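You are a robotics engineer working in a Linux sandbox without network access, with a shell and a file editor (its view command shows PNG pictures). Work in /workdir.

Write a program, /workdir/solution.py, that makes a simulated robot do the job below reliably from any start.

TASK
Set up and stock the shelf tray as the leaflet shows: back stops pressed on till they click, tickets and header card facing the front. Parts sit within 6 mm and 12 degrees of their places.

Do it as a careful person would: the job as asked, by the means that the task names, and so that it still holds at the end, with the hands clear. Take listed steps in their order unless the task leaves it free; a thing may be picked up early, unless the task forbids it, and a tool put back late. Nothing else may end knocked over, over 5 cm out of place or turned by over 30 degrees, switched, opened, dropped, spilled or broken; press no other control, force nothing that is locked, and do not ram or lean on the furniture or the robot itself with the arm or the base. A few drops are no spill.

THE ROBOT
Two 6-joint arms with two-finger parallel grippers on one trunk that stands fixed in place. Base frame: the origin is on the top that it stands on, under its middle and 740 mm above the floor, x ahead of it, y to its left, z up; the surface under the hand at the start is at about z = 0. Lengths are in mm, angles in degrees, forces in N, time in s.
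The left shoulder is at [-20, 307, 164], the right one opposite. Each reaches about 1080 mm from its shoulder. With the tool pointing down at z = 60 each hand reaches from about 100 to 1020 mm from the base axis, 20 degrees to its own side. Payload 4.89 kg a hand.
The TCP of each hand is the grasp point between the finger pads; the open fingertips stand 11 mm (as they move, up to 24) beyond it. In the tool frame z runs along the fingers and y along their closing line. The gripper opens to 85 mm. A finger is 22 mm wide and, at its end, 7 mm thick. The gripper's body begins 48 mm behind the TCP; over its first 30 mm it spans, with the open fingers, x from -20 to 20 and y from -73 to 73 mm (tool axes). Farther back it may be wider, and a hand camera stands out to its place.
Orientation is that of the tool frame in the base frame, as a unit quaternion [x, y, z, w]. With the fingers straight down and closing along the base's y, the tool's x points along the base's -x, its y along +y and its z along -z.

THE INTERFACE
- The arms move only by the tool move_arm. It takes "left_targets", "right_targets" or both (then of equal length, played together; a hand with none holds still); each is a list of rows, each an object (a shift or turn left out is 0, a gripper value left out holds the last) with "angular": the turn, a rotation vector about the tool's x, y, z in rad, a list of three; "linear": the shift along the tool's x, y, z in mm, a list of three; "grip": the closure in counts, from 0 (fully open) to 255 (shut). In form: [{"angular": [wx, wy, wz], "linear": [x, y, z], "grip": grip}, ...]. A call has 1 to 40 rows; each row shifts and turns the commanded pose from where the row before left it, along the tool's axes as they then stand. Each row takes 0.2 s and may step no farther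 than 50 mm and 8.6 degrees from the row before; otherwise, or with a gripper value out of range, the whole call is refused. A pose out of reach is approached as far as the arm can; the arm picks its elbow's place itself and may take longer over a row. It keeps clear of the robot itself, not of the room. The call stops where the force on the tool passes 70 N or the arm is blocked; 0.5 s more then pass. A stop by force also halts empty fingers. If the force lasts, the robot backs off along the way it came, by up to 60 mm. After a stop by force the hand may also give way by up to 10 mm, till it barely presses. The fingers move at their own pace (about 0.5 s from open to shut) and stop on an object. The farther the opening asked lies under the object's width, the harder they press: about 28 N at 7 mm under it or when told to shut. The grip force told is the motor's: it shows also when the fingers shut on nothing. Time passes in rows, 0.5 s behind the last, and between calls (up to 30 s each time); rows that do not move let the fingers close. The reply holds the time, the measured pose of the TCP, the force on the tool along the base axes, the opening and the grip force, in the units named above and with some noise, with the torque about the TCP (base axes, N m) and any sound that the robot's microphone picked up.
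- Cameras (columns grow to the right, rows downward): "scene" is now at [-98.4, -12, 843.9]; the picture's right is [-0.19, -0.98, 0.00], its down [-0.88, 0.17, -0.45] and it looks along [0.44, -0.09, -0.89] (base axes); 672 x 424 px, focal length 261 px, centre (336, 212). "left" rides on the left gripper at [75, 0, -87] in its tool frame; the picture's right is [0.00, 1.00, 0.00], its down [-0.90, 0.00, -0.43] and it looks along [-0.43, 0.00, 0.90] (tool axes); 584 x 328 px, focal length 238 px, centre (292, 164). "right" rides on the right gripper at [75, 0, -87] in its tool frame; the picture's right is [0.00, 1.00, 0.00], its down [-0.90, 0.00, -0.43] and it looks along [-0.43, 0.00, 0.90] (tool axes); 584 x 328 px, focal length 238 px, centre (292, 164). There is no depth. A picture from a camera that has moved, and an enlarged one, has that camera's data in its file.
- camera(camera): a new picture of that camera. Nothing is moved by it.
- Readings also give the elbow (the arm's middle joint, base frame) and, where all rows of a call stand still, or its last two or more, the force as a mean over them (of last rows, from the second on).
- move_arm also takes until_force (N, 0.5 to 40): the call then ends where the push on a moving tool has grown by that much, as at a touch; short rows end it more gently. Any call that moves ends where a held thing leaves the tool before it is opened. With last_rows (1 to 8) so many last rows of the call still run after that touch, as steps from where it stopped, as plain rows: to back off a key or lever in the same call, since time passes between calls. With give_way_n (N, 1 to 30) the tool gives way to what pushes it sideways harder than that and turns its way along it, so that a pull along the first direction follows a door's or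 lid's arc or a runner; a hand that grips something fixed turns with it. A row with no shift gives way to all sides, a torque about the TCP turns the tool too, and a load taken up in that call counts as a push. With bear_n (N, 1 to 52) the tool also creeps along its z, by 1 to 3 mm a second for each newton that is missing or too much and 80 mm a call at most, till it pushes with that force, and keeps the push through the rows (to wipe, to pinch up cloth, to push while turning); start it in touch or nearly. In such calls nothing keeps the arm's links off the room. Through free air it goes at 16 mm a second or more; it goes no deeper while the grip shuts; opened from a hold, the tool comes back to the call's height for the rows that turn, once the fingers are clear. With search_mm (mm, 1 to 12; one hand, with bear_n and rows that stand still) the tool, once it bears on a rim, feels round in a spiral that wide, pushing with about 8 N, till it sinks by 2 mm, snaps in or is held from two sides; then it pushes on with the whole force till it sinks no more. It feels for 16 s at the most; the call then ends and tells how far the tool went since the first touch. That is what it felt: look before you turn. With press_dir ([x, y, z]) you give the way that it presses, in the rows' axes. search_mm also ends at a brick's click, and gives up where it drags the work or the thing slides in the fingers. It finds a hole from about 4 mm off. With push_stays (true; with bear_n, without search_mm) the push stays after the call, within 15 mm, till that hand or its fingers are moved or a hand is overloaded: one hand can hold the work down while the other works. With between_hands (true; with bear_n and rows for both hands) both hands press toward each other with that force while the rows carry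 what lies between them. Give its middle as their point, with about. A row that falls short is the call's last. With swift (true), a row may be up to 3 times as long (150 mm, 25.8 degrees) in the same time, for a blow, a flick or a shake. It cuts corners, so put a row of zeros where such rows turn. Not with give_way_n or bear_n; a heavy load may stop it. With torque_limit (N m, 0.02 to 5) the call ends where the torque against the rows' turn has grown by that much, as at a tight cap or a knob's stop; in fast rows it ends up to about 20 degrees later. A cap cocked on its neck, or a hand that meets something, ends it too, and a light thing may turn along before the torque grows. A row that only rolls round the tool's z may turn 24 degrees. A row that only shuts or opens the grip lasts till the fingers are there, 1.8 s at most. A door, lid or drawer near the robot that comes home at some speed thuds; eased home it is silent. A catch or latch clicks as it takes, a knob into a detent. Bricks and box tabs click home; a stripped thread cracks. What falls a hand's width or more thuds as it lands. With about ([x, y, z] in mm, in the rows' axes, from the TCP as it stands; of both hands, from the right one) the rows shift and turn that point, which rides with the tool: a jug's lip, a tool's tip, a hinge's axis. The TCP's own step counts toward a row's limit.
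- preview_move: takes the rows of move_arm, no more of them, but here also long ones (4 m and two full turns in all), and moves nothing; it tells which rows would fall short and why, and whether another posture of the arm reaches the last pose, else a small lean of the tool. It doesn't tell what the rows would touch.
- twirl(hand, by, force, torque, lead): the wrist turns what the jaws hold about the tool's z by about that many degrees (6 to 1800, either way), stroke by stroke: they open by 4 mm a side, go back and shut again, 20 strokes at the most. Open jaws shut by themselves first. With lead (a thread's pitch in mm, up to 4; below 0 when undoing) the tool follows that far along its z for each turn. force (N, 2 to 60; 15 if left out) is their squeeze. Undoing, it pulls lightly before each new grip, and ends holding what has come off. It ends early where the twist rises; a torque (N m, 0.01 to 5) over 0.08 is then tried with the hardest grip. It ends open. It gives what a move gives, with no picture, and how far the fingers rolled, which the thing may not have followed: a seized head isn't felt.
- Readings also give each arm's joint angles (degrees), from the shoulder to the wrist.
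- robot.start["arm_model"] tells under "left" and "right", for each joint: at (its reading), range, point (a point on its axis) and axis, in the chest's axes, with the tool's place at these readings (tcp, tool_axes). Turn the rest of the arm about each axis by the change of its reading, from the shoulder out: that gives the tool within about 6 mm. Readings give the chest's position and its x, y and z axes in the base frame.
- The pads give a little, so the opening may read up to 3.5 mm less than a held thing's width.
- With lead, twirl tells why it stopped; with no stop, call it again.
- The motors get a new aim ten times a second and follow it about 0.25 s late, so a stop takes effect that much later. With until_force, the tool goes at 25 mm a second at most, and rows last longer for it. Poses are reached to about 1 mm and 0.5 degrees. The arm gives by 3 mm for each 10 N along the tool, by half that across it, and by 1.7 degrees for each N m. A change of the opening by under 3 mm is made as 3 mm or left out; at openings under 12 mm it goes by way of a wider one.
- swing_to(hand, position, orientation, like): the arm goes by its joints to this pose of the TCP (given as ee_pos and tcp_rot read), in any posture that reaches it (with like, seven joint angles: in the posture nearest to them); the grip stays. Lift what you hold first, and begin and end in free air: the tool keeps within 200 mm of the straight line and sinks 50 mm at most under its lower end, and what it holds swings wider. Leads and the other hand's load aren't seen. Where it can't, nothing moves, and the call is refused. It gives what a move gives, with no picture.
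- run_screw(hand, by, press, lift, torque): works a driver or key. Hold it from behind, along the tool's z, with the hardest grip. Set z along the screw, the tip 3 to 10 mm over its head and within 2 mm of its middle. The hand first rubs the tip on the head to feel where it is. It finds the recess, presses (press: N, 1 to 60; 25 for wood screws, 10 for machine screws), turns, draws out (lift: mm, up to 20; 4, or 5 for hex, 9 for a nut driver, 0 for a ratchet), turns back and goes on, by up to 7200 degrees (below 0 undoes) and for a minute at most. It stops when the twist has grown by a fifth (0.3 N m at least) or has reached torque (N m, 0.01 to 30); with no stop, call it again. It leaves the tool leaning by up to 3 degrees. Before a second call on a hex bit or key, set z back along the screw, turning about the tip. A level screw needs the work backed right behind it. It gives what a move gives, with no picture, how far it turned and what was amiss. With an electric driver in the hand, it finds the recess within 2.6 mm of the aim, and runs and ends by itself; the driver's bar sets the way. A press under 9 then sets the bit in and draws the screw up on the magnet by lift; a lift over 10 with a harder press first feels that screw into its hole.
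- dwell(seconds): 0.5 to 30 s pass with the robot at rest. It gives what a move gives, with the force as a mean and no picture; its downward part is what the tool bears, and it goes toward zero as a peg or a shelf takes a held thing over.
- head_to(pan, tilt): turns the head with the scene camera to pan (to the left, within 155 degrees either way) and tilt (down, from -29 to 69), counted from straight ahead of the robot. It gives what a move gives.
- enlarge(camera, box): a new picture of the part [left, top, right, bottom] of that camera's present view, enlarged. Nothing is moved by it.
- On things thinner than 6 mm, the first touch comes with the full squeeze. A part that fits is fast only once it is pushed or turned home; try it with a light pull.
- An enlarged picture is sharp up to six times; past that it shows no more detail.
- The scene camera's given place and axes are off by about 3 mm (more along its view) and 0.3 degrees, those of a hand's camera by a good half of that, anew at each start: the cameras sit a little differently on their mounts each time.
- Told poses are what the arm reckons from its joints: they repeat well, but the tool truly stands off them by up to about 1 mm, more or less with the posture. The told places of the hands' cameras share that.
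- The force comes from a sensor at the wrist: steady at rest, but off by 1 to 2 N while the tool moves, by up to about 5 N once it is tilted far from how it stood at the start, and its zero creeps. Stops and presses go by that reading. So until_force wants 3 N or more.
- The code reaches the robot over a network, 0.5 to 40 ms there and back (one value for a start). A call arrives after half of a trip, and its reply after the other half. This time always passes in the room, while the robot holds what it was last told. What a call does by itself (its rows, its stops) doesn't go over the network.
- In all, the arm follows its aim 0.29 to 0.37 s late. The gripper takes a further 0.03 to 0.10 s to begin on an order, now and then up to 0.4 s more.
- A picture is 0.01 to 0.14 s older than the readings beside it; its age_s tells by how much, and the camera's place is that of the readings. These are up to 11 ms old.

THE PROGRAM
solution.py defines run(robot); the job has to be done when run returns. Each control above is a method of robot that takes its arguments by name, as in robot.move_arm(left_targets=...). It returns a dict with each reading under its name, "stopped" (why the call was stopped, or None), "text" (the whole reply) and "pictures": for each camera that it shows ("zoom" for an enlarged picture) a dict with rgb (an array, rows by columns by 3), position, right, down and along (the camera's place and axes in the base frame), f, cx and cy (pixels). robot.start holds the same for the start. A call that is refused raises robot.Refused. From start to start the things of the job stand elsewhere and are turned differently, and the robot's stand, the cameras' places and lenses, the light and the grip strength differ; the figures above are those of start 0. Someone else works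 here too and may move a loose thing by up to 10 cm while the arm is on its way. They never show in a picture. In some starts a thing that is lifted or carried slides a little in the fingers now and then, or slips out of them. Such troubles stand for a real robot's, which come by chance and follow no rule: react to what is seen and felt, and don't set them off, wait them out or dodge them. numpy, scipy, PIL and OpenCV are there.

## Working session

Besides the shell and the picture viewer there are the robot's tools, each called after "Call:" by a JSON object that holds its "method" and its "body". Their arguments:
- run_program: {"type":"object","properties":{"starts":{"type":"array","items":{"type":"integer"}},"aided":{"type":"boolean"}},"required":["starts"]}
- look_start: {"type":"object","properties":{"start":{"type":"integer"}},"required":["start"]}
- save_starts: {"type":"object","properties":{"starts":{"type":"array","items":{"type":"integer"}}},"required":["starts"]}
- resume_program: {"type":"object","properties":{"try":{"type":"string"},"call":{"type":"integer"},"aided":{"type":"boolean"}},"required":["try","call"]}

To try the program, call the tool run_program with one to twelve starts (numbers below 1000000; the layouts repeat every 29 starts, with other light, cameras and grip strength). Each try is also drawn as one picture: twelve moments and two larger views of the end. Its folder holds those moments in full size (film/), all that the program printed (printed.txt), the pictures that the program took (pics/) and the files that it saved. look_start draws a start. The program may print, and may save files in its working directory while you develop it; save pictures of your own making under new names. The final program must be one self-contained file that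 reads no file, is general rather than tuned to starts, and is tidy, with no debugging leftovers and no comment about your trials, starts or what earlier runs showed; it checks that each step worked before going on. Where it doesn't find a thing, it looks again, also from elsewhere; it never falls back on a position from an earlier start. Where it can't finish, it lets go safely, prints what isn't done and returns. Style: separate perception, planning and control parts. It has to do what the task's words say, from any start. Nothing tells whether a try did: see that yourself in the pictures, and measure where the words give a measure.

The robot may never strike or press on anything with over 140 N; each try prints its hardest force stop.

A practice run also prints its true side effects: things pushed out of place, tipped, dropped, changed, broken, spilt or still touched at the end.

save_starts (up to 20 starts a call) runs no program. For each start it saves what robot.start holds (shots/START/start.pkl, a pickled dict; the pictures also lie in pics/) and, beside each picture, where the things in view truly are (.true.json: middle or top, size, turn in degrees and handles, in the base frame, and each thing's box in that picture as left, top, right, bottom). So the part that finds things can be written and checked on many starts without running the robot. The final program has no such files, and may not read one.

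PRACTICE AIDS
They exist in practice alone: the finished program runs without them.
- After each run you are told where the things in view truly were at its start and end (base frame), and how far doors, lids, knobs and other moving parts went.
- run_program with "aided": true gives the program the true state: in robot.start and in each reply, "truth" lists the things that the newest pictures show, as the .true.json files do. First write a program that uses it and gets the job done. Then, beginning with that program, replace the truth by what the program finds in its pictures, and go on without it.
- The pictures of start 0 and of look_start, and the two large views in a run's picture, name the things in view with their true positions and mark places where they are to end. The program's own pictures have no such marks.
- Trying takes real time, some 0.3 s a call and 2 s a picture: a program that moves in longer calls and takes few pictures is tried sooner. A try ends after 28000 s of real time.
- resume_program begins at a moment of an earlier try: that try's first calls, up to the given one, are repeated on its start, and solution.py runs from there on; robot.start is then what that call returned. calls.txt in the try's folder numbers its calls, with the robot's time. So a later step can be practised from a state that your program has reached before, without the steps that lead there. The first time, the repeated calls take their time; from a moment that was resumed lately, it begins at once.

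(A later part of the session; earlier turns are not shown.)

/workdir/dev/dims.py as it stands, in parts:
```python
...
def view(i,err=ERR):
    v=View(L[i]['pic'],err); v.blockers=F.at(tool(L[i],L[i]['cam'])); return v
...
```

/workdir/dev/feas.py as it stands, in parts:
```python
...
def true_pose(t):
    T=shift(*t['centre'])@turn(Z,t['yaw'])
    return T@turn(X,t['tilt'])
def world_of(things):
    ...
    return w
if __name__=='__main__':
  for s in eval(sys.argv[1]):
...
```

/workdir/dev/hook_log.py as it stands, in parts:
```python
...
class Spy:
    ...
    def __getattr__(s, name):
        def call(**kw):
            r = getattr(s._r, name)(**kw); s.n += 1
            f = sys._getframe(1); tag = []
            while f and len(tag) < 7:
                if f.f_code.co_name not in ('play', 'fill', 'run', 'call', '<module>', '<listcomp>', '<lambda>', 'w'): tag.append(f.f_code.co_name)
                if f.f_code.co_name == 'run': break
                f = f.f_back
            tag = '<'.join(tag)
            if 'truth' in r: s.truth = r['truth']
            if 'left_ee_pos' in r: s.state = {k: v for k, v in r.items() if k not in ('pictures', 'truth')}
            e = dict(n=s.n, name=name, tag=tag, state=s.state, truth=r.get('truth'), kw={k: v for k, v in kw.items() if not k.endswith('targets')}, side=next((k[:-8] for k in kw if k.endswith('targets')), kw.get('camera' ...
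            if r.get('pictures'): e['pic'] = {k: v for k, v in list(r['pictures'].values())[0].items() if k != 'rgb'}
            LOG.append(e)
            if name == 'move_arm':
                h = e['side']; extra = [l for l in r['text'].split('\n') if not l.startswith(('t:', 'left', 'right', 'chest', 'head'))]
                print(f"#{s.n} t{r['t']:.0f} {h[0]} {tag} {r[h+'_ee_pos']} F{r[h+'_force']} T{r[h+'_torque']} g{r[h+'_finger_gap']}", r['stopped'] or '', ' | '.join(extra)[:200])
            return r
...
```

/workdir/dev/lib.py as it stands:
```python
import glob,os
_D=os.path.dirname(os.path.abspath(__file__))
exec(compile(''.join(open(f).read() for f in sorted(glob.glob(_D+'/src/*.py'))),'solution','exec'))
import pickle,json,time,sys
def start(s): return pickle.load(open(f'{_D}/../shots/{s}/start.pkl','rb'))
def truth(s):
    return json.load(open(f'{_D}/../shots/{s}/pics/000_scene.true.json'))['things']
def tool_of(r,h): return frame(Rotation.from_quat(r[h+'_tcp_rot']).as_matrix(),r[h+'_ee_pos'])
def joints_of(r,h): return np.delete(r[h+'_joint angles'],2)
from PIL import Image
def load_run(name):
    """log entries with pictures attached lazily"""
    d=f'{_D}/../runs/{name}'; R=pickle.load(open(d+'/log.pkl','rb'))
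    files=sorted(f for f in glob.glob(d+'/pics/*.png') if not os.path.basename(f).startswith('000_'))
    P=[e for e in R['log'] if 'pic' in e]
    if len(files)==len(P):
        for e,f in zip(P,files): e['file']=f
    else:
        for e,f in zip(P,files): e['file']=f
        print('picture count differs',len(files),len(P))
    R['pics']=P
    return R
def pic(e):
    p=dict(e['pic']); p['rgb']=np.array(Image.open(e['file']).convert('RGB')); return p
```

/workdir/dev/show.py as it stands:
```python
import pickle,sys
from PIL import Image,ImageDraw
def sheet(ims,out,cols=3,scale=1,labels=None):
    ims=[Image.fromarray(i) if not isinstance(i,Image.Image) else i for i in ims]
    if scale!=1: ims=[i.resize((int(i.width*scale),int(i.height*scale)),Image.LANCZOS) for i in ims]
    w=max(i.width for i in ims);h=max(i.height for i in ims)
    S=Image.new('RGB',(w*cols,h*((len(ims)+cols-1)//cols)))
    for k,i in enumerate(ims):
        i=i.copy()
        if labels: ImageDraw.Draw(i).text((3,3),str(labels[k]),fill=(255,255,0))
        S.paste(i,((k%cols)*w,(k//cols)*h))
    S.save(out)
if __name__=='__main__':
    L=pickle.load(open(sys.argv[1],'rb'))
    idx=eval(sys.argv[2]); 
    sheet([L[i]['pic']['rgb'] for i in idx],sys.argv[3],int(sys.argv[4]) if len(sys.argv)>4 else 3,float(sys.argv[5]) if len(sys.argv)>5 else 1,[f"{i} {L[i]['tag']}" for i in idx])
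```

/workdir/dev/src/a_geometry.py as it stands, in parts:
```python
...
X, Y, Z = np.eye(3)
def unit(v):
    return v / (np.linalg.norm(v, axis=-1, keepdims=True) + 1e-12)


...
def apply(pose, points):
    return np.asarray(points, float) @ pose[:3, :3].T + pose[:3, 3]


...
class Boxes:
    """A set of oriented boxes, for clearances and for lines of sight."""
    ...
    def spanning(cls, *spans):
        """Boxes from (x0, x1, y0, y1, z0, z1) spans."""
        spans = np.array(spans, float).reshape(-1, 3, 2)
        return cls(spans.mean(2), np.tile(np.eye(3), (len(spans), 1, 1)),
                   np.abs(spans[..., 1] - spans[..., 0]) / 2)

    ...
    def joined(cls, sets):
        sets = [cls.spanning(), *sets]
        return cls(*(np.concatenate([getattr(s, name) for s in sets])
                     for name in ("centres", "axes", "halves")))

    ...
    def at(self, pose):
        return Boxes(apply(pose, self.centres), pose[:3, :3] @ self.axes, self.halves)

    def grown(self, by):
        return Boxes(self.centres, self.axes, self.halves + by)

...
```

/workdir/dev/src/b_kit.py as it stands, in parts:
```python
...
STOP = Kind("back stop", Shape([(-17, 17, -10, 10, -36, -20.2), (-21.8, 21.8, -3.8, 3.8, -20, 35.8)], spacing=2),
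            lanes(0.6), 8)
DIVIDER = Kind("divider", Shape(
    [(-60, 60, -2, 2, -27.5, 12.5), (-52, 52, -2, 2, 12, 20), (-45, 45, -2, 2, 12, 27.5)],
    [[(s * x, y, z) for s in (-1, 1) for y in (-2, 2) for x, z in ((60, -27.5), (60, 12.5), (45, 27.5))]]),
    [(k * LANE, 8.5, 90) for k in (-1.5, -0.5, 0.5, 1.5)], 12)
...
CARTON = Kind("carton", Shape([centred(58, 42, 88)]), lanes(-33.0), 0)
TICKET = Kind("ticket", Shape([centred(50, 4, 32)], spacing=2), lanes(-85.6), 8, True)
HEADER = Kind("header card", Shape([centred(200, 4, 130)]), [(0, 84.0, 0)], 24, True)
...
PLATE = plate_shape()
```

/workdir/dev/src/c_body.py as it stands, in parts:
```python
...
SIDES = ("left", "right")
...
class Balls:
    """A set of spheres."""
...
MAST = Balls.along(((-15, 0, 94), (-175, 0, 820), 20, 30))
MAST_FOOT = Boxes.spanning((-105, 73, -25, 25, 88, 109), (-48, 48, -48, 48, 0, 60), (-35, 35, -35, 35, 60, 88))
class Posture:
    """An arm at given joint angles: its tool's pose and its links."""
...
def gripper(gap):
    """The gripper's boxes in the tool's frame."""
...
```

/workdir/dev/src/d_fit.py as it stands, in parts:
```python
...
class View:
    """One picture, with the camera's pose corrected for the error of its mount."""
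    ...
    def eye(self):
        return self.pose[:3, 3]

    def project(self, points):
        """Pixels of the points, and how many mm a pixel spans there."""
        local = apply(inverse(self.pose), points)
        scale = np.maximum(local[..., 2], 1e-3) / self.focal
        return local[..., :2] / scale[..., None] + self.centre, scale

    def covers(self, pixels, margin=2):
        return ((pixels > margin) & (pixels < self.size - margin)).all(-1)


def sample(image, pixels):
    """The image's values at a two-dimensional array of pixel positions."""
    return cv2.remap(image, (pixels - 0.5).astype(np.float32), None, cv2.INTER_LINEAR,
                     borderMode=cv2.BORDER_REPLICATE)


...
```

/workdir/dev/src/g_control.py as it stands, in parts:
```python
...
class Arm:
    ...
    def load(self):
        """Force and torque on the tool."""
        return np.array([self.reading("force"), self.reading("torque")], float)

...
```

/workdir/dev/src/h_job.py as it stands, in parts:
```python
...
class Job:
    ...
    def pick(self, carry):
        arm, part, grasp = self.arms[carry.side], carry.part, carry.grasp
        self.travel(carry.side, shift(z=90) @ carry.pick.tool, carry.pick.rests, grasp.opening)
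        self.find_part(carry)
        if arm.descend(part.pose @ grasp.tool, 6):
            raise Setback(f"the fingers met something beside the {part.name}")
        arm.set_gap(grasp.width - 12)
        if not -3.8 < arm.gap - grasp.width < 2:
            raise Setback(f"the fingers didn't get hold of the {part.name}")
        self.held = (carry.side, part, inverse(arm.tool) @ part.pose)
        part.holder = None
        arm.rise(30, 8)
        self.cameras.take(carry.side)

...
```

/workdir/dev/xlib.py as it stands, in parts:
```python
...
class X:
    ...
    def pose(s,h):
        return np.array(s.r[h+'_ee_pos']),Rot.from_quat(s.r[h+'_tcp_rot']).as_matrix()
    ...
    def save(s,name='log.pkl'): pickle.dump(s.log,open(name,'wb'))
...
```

```bash
cd /workdir/dev
cat > c1.py <<'E'
from feas import *
def render(view, items, balls, step=2):
    w,h=view.size//step
    u,v=np.meshgrid((np.arange(w)+.5)*step,(np.arange(h)+.5)*step)
    rays=unit(np.stack([(u-view.centre[0])/view.focal,(v-view.centre[1])/view.focal,np.ones_like(u)],-1)@view.pose[:3,:3].T)
    depth=np.where(rays[...,2]<-1e-3,-view.eye[2]/np.minimum(rays[...,2],-1e-3),1e4); label=np.zeros((h,w),int); face=np.zeros((h,w))
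    p=view.eye+rays*depth[...,None]; label[(abs(p[...,1])>450)|(p[...,0]<0)|(p[...,0]>600)]=-1
    for boxes,l in items:
        for c,a,hf in zip(boxes.centres,boxes.axes,boxes.halves):
            o=(view.eye-c)@a; d=rays@a+1e-9
            t1,t2=(-hf-o)/d,(hf-o)/d
            lo=np.minimum(t1,t2); en,le=lo.max(-1),np.maximum(t1,t2).min(-1)
            m=(en<le)&(en>0)&(en<depth); depth[m]=en[m]; label[m]=l; face[m]=np.abs(a[2])[lo.argmax(-1)][m]
    for c,r in zip(balls.centres,balls.radii):
        t=rays@(c-view.eye); m=(t>0)&(((c-view.eye)**2).sum()-t*t<(r+18)**2); label[m]=-1
    return depth,label,face
MAT=['table','plate','slot','wood','orange','white','grey','purple','green','red','purpleT','greenT','redT','teal','hwhite']
def robot_of(st):
    P=[Posture(h,joints_of(st,h)) for h in SIDES]
    return Boxes.joined([MAST_FOOT.grown(10)]+[gripper(round(st[h+'_finger_gap'])).at(tool_of(st,h)) for h in SIDES]), Balls.joined([MAST]+[p.links for p in P])
if __name__=='__main__':
  out=[]
  for s in (2,3,5,8,10,12,17,26):
    R=load_run(f'014_start{s}'); known={}
    P=[e for e in R['pics'] if 'file' in e]
    first=[t for e in P if 'survey' in e['tag'] for t in e['truth']]
    th=[]
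    for t in first:
        if not any(u['name']==t['name'] and np.linalg.norm(np.array(u['centre'])-t['centre'])<20 for u in th): th.append(t)
    w0=world_of(th)
    for e in P:
        if not ('survey' in e['tag'] or 'calib' in e['tag'] or 'find_part' in e['tag']): continue
        cam=e['side']; v=View(pic(e),R['errors'][cam]); w=world_of(e['truth'])
        pb=PLATE.boxes.at(w0.plate); sub=lambda b,i:Boxes(b.centres[i],b.axes[i],b.halves[i])
        items=[(sub(pb,slice(0,1)),1),(sub(pb,slice(1,None)),2)]+[(h.boxes,3) for h in w0.holders]+[(f,-1) for f in w0.fixtures]
        for p in w.parts:
            if abs(p.pose[2,2])<.9 and p.kind is not STOP: continue
            if p.kind not in (STOP,CARTON):
                t=min(e['truth'],key=lambda t:np.linalg.norm(p.pose[:3,3]-t['centre'])); p.pose[2,3]=t['centre'][2]
            if p.kind is HEADER: items+=[(Boxes.spanning((-100,100,-2,2,25,65)).at(p.pose),13),(Boxes.spanning((-100,100,-2,2,0,25)).at(p.pose),-1),(Boxes.spanning((-100,100,-2,2,-65,0)).at(p.pose),14)]
            else: items.append((p.boxes,MAT.index(p.colour+('T' if p.kind is TICKET else ''))))
        hb,balls=robot_of(e['state']); items.append((hb,-1))
        d,l,f=render(v,items,balls,3)
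        rgb=v.rgb[1::3,1::3][:l.shape[0],:l.shape[1]]
        for k in range(len(MAT)):
            m=ndimage.binary_erosion(l==k,iterations=1 if cam!='scene' else 2)
            if m.sum()>3:
                i=np.random.permutation(m.sum())[:300]; out.append(dict(s=s,n=e['n'],cam=cam,tag=e['tag'],mat=MAT[k],rgb=rgb[m][i],top=f[m][i],count=m.sum()))
    print(s,flush=True)
  pickle.dump(out,open('colours.pkl','wb'))
E
time python3 c1.py; python3 - <<'E'
import pickle,numpy as np
O=pickle.load(open('/workdir/dev/colours.pkl','rb'))
for s in (2,5,8,17):
  for cam in ('scene','left','right'):
    r=[np.median(o['rgb'],0) for o in O if o['s']==s and o['cam']==cam and o['mat']=='table' and o['count']>500]
    r=np.array(r); print(s,cam,len(r),'r/g',np.percentile(np.log(r[:,0]/r[:,1]),(0,50,100)).round(2),'b/g',np.percentile(np.log(r[:,2]/r[:,1]),(0,50,100)).round(2),'g',np.percentile(r[:,1],(0,50,100)).round())
E
```

```text
2
3
5
8
10
12
17
26
2 scene 7 r/g [0.22 0.22 0.23] b/g [-0.32 -0.3  -0.29] g [118. 123. 125.]
2 left 18 r/g [0.18 0.22 0.23] b/g [-0.29 -0.28 -0.25] g [106. 118. 135.]
2 right 12 r/g [0.16 0.21 0.21] b/g [-0.27 -0.27 -0.23] g [ 99. 120. 145.]
5 scene 7 r/g [0.25 0.25 0.27] b/g [-0.31 -0.3  -0.28] g [ 99. 111. 114.]
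5 left 15 r/g [0.19 0.22 0.23] b/g [-0.3  -0.28 -0.25] g [ 96. 118. 129.]
5 right 20 r/g [0.19 0.22 0.23] b/g [-0.29 -0.27 -0.24] g [ 84.  96. 118.]
8 scene 7 r/g [0.24 0.25 0.26] b/g [-0.27 -0.25 -0.24] g [80. 90. 96.]
8 left 18 r/g [0.19 0.22 0.23] b/g [-0.24 -0.22 -0.19] g [ 62.  96. 108.]
8 right 10 r/g [0.17 0.2  0.21] b/g [-0.25 -0.23 -0.19] g [ 87. 104. 117.]
17 scene 7 r/g [0.18 0.2  0.21] b/g [-0.28 -0.27 -0.27] g [120. 128. 133.]
17 left 19 r/g [0.2  0.22 0.24] b/g [-0.3  -0.28 -0.24] g [ 80.  96. 120.]
17 right 14 r/g [0.2  0.23 0.25] b/g [-0.29 -0.26 -0.23] g [ 84. 105. 122.]
real	2m29.693s
user	1m59.721s
sys	0m1.170s
```

```bash
cd /workdir/dev; python3 -c "import matplotlib" ; cat > c2.py <<'E'
import pickle,numpy as np,cv2
from PIL import Image,ImageDraw
O=pickle.load(open('colours.pkl','rb'))
G={}
for s in {o['s'] for o in O}:
  for cam in ('scene','left','right'):
    r=[np.median(o['rgb'],0) for o in O if o['s']==s and o['cam']==cam and o['mat']=='table' and o['count']>500 and 'survey' in o['tag']]
    G[s,cam]=np.array([140,110,87])/np.median(r,0)
MAT=['table','plate','slot','wood','orange','white','grey','purple','green','red','purpleT','greenT','redT','teal','hwhite']
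S=Image.new('RGB',(5*360,3*360+3*200),'white');D=ImageDraw.Draw(S)
for k,m in enumerate(MAT):
    px=np.concatenate([o['rgb']*G[o['s'],o['cam']] for o in O if o['mat']==m]); 
    t=np.log(px+10); a=t[:,0]-t[:,1]; b=t[:,2]-t[:,1]; v=t.mean(1)-np.log([150,120,97]).mean()
    print(f'{m:8}',len(px),'r/g',np.percentile(a,(2,10,50,90,98)).round(2),'b/g',np.percentile(b,(2,10,50,90,98)).round(2),'v',np.percentile(v,(2,10,50,90,98)).round(2))
    ox,oy=k%5*360,k//5*560
    i=np.random.permutation(len(px))[:6000]
    X=lambda a:ox+120+a*200; Y=lambda b:oy+150-b*200
    for g in np.arange(-.6,1.21,.2): D.line([X(g),oy,X(g),oy+550],fill=(220,220,220) if abs(g)>.01 else (120,120,120))
    for g in np.arange(-1,.71,.2): D.line([ox,Y(g),ox+355,Y(g)],fill=(220,220,220) if abs(g)>.01 else (120,120,120))
    D.line([ox,oy+440,ox+355,oy+440],fill=(120,120,120))
    for j in i:
        c=tuple(int(min(x*.85,200)) for x in px[j]); D.point([X(a[j]),Y(b[j])],fill=c); D.point([X(a[j]),oy+440-v[j]*70],fill=c)
    D.text((ox+5,oy+5),m,fill=(0,0,0))
S.save('/tmp/a.png')
E
python3 c2.py
```

```text
table    83646 r/g [0.09 0.19 0.22 0.24 0.25] b/g [-0.25 -0.23 -0.21 -0.17 -0.08] v [-0.52 -0.3  -0.05  0.11  0.25]
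plate    51779 r/g [-0.02 -0.01  0.    0.02  0.07] b/g [-0.09 -0.03 -0.01  0.01  0.02] v [-0.45 -0.05  0.39  0.57  0.67]
slot     39404 r/g [-0.05 -0.03  0.    0.03  0.07] b/g [-0.07 -0.03  0.01  0.03  0.05] v [-1.57 -1.14 -0.57 -0.06  0.19]
wood     70982 r/g [0.2  0.23 0.27 0.32 0.36] b/g [-0.53 -0.45 -0.36 -0.28 -0.19] v [-1.18 -0.82 -0.27  0.07  0.2 ]
orange   25138 r/g [0.4  0.55 0.64 0.7  0.76] b/g [-1.   -0.9  -0.69 -0.45 -0.26] v [-1.09 -0.74 -0.3   0.02  0.14]
white    32054 r/g [0.03 0.04 0.07 0.13 0.16] b/g [-0.13 -0.1  -0.04 -0.01  0.01] v [-0.61 -0.33  0.06  0.53  0.69]
grey     14853 r/g [0.   0.02 0.04 0.06 0.08] b/g [-0.07 -0.05 -0.03 -0.01  0.01] v [-0.53 -0.36 -0.13  0.16  0.34]
purple   12475 r/g [0.04 0.11 0.18 0.27 0.33] b/g [0.02 0.12 0.22 0.44 0.61] v [-1.25 -0.85  0.03  0.61  0.75]
green    12170 r/g [-0.45 -0.26 -0.13 -0.03  0.06] b/g [-0.6  -0.46 -0.37 -0.23 -0.1 ] v [-1.24 -0.84 -0.08  0.47  0.61]
red      21314 r/g [0.25 0.47 0.66 0.77 0.95] b/g [-0.41 -0.29 -0.21 -0.1  -0.04] v [-1.46 -1.03 -0.26  0.27  0.43]
purpleT  2706 r/g [0.12 0.14 0.2  0.24 0.31] b/g [0.05 0.13 0.18 0.22 0.26] v [-0.87 -0.38 -0.17  0.41  0.54]
greenT   2009 r/g [-0.17 -0.14 -0.09 -0.01  0.06] b/g [-0.72 -0.52 -0.44 -0.35 -0.29] v [-1.07 -0.69 -0.1   0.31  0.47]
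redT     5357 r/g [0.47 0.56 0.68 0.74 0.78] b/g [-0.45 -0.33 -0.27 -0.15 -0.11] v [-0.8  -0.59 -0.36  0.13  0.31]
teal     6403 r/g [-0.66 -0.6  -0.45 -0.02  0.03] b/g [-0.06 -0.03  0.02  0.06  0.07] v [-0.48 -0.36 -0.14  0.5   0.71]
hwhite   5410 r/g [0.03 0.04 0.05 0.08 0.09] b/g [-0.08 -0.07 -0.05 -0.03 -0.02] v [-0.08  0.14  0.43  0.56  0.65]Traceback (most recent call last):
  File "<string>", line 1, in <module>
    import matplotlib
ModuleNotFoundError: No module named 'matplotlib'
```

View /tmp/a.png

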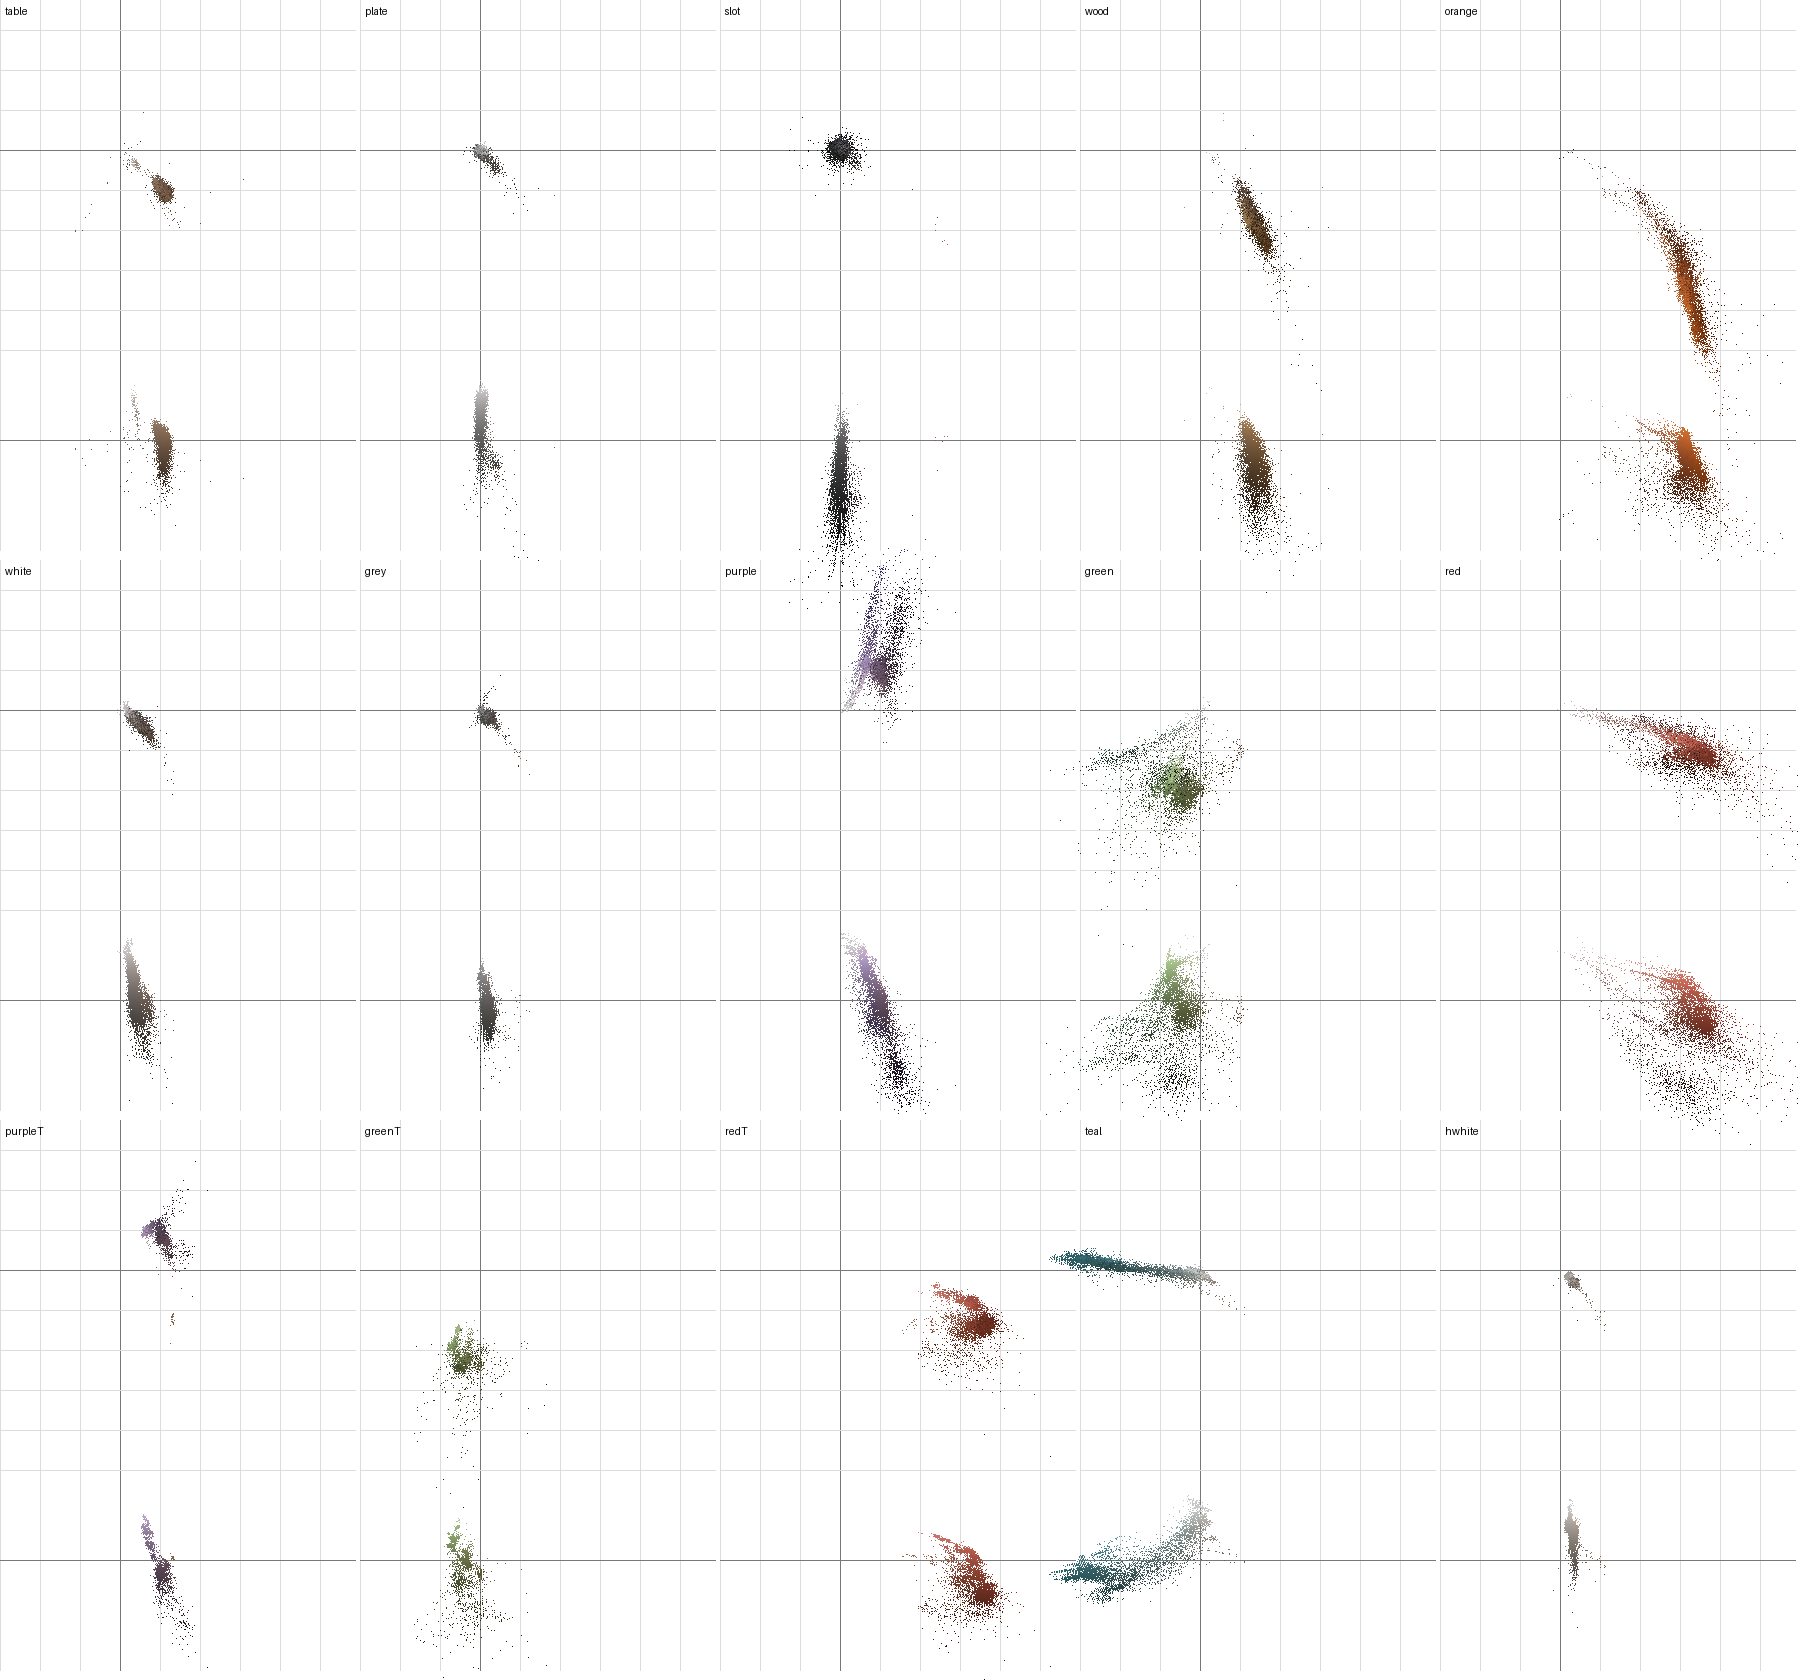

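```bash
cd /workdir/dev; python3 - <<'E'
from feas import *
from show import sheet
import collections
S=collections.defaultdict(set)
for s in (2,3,5,8,10,12,17,26):
    R=load_run(f'014_start{s}')
    for e in R['pics']:
        for t in e['truth']: S[t['name']].add(tuple(t['size']))
for k,v in S.items(): print(k,sorted(v)[:3])
ims=[]
def ortho(v,T,z,w,h,k=3):
    xs,ys=np.meshgrid(np.arange(-w,w,1/k),-np.arange(-h,h,1/k))
    px,_=v.project(apply(T,np.stack([xs,ys,0*xs+z],-1)));im=np.clip(sample(v.rgb,px)*1.3,0,255).astype(np.uint8)
    for g in range(-w,w,10): im[:6 if g%50 else 14,(g+w)*k]=(255,255,0)
    for g in range(-h,h,10): im[(g+h)*k,:6 if g%50 else 14]=(255,255,0)
    return im
R=load_run('014_start8'); w=world_of(truth(8))
d=[p for p in w.parts if p.kind is DIVIDER]; T=d[0].pose.copy(); T[:3,3]=np.mean([p.pose[:3,3] for p in d],0)*(1,1,0)
t=[p for p in w.parts if p.kind is TICKET and p.colour=='red'][0]; U=t.pose.copy(); U[2,3]=0
E={e['n']:e for e in R['pics']}
for n,M in ((256,T),(256,U),(188,T)):
    e=E[n]; ims.append(ortho(View(pic(e),R['errors'][e['side']]),M,8,130,100))
Q=[e for e in R['pics'] if 'survey' in e['tag'] and e['side']!='scene']
for e in (Q[1],Q[-2]):
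    for M in (T,U): ims.append(ortho(View(pic(e),R['errors'][e['side']]),M,8,130,100))
sheet(ims[:6],'/tmp/a.png',3,.8)
for s in (10,12,26):
  R=load_run(f'014_start{s}')
  for e in R['pics'][:7]:
    for t in e['truth']:
        if 'box' in t['name']:
            v=View(pic(e),np.zeros(6)); g=np.array([(x,y,38) for x in range(-40,41,5) for y in range(-20,21,5)]); px,_=v.project(apply(true_pose(t),g))
            if v.covers(px).all():
                c=np.log(sample(v.rgb,px[None])[0]+10); print(s,t['centre'],t['yaw'],np.percentile(c[:,0]-c[:,1],(10,50,90)).round(2),np.percentile(c[:,2]-c[:,1],(10,50,90)).round(2))
E
```

```text
shelf tray plate [(270.0, 190.0, 36.0)]
lane divider [(120.0, 4.0, 55.0)]
front fence [(226.0, 4.0, 36.0)]
header card [(200.0, 4.0, 130.0)]
cotton swab carton [(58.0, 42.0, 88.0)]
green price ticket [(50.0, 4.0, 32.0)]
fabric plaster carton [(58.0, 42.0, 88.0)]
red price ticket [(50.0, 4.0, 32.0)]
back stop [(44.0, 20.0, 72.0)]
divider holder [(150.0, 140.0, 20.0)]
purple price ticket [(50.0, 4.0, 32.0)]
mini liner carton [(58.0, 42.0, 88.0)]
fence holder [(250.0, 45.0, 20.0)]
ticket card box [(110.0, 65.0, 75.0)]
ticket holder [(230.0, 40.0, 20.0)]
shelf tray leaflet [(420.0, 193.0, 265.0)]
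card holder [(225.0, 60.0, 40.0)]
```

View /tmp/a.png

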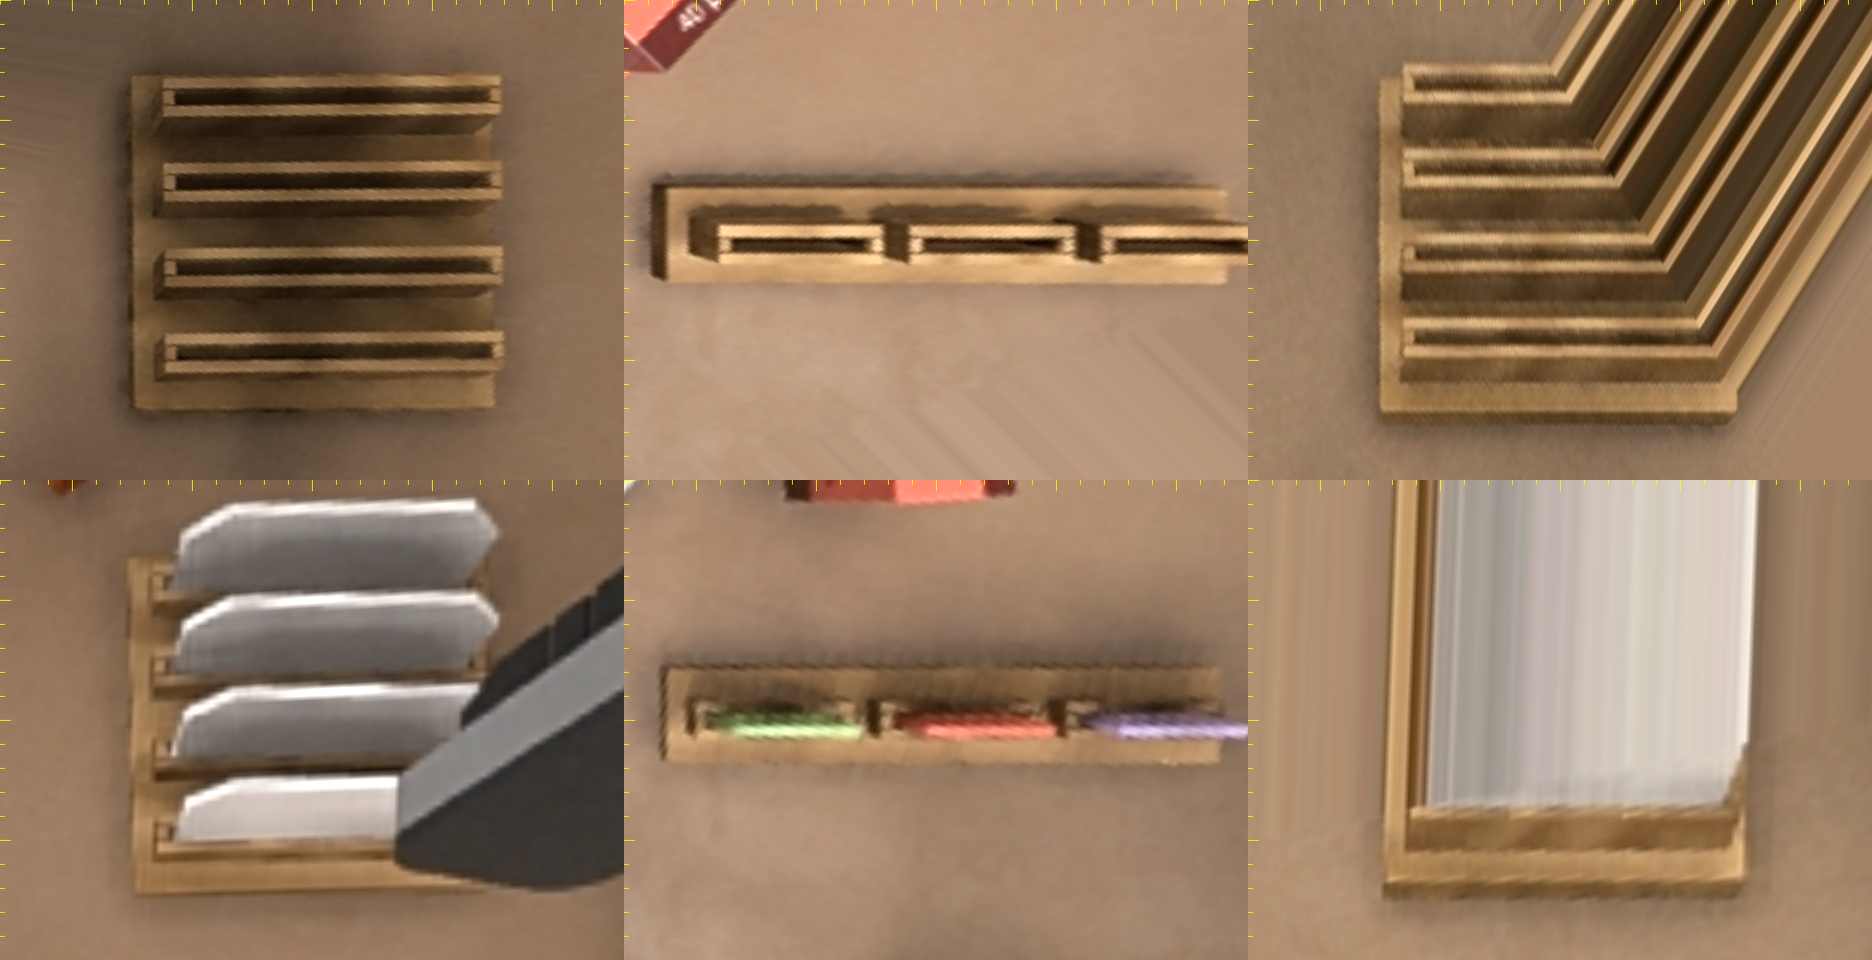

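```bash
cd /workdir/dev; python3 - <<'E'
from feas import *
for s in range(29):
    for t in truth(s):
        if 'box' in t['name']:
            v=View(start(s)['pictures']['scene'],np.zeros(6)); g=np.array([(x,y,38) for x in range(-40,41,5) for y in range(-20,21,5)]); px,_=v.project(apply(true_pose(t),g))
            c=np.log(sample(v.rgb,px[None])[0]+10); print(s,t['centre'],t['yaw'],np.percentile(c[:,0]-c[:,1],(10,50,90)).round(2),np.percentile(c[:,2]-c[:,1],(10,50,90)).round(2))
import json
for s in range(0,29,3):
  for h in SIDES:
    for t in json.load(open(f'../shots/{s}/pics/000_{h}.true.json'))['things']:
        if 'box' in t['name'] or 'leaf' in t['name']: print(s,t['name'],t['centre'],t['yaw'],end='; ')
print()
for s in range(29): print(s, joints_of(start(s),'left').round(), joints_of(start(s),'right').round())
E
cat e5.py | head -60
```

```text
7 [723.0, -700.0, 38.0] -86.0 [-0.05  0.04  0.06] [-0.42 -0.36 -0.08]
10 [673.0, -600.0, 38.0] -86.0 [-0.06  0.12  0.15] [-0.49 -0.38  0.01]
14 [713.0, 700.0, 38.0] -97.0 [-0.25 -0.22 -0.1 ] [0.02 0.1  0.11]
9 shelf tray leaflet [663.0, -72.0, 133.0] -96.0; 9 shelf tray leaflet [663.0, -72.0, 133.0] -96.0; 12 shelf tray leaflet [659.0, -123.0, 133.0] -92.0; 12 shelf tray leaflet [659.0, -123.0, 133.0] -92.0; 15 shelf tray leaflet [674.0, -33.0, 133.0] -94.0; 15 shelf tray leaflet [674.0, -33.0, 133.0] -94.0; 18 shelf tray leaflet [637.0, 66.0, 133.0] -84.0; 18 shelf tray leaflet [637.0, 66.0, 133.0] -84.0; 24 shelf tray leaflet [658.0, 126.0, 133.0] -83.0; 24 shelf tray leaflet [658.0, 126.0, 133.0] -83.0; 27 shelf tray leaflet [637.0, 71.0, 133.0] -87.0; 27 shelf tray leaflet [637.0, 71.0, 133.0] -87.0; 
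0 [35. 15. 81. 97. 90. 35.] [-73.   7.  82.  89.  90. -73.]
1 [  4.  15.  85. 100.  90.   4.] [ -0.  -9. 108. 100.  90.  -0.]
2 [21. 26. 73. 99. 90. 21.] [-20. -12. 104.  92.  90. -20.]
3 [37. 18. 81. 98. 90. 37.] [ -3. -44. 118.  75.  90.  -3.]
4 [-20.  10.  87.  98.  90. -20.] [21. 12. 80. 93. 90. 21.]
5 [-5.  3. 95. 98. 90. -5.] [12.  3. 94. 98. 90. 12.]
6 [ 5.  5. 94. 99. 90.  5.] [11. 10. 82. 92. 90. 11.]
7 [38.  4. 86. 90. 90. 38.] [-28.  -1.  95.  95.  90. -28.]
8 [-71.  -9. 113. 104.  90. -71.] [32. 12. 86. 98. 90. 32.]
9 [23. 14. 83. 98. 90. 23.] [-25.  -6.  98.  92.  90. -25.]
10 [17.  8. 86. 94. 90. 17.] [-20.   8.  92. 100.  90. -20.]
11 [  4.   5.  96. 101.  90.   4.] [12.  2. 88. 90. 90. 12.]
12 [ 36.  16.  84. 101.  90.  36.] [-72.   8.  93. 100.  90. -73.]
13 [-87. -15. 118. 103.  90. -88.] [41.  8. 82. 90. 90. 41.]
14 [-23.   3.  96. 100.  90. -23.] [31.  9. 81. 90. 90. 31.]
15 [23. 14. 78. 92. 90. 23.] [-23.   4.  88.  92.  90. -23.]
16 [18.  8. 84. 92. 90. 18.] [ 0. 15. 84. 99. 90.  0.]
17 [18.  8. 81. 90. 90. 18.] [-9.  7. 88. 94. 90. -9.]
18 [23. 14. 80. 95. 90. 23.] [-13.   3.  99. 102.  90. -13.]
19 [-80. -14. 113.  99.  90. -80.] [31. 10. 88. 98. 90. 31.]
20 [-7. 14. 84. 97. 90. -7.] [ 17.  10.  94. 104.  90.  17.]
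21 [-85. -16. 108.  92.  90. -85.] [22. 13. 82. 95. 90. 22.]
22 [18.  9. 83. 92. 90. 18.] [ -9.  -8. 107.  99.  90.  -9.]
23 [  1.   9.  95. 104.  90.   1.] [  1.  14.  90. 104.  90.   1.]
24 [  9.   8.  92. 100.  90.   9.] [ -5.   2.  99. 102.  90.  -5.]
25 [24. 15. 79. 94. 90. 24.] [-26. -21. 113.  92.  90. -26.]
26 [-33. -25. 110.  85.  90. -33.] [29. 21. 70. 91. 90. 28.]
27 [23. 14. 77. 91. 90. 23.] [-13.   1. 104. 105.  90. -13.]
28 [ 12.   4.  97. 101.  90.  12.] [ 5.  4. 93. 98. 90.  5.]
def run(robot):
    x=X(robot); rng=np.random.default_rng(0); out=[]
    x.go('right',[450,-500,400],DOWN)
    def prev(h,p,R):
        p0,R0=x.pose(h); top=np.array([p[0],p[1],p0[2]])
        rows=[{'linear':(R0.T@(top-p0)).tolist(),'angular':Rot.from_matrix(R0.T@R).as_rotvec().tolist()}]
        n=10
        rows+=[{'linear':(R.T@(np.array(p)-top)/n).tolist()}]*n
        r=robot.preview_move(**{h+'_targets':rows}); out.append((h,np.array(p),R,top,x.r[h+'_finger_gap'],r['text']))
        if len(out)%12==0: print(np.round(p),r['text'])
    x.go('left',[300,100,300],DOWN)
    x.grip('left',90)
    for i in range(120):
        a=rng.uniform(-1.4,1.4);r=rng.uniform(50,190)
        prev('left',[r*np.cos(a),r*np.sin(a),45],Rz(rng.uniform(-170,90))@DOWN)
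    x.go('left',[450,400,400],DOWN)
    x.go('right',[350,-400,300],DOWN)
    for i in range(120):
        a=rng.uniform(-1.2,1.7);r=rng.uniform(150,260)
        prev('right',[60+r*np.cos(a),-420+r*np.sin(a),45],Rz(np.degrees(a)-35+rng.uniform(-150,150))@DOWN)
    pickle.dump(out,open('prev.pkl','wb'))
```

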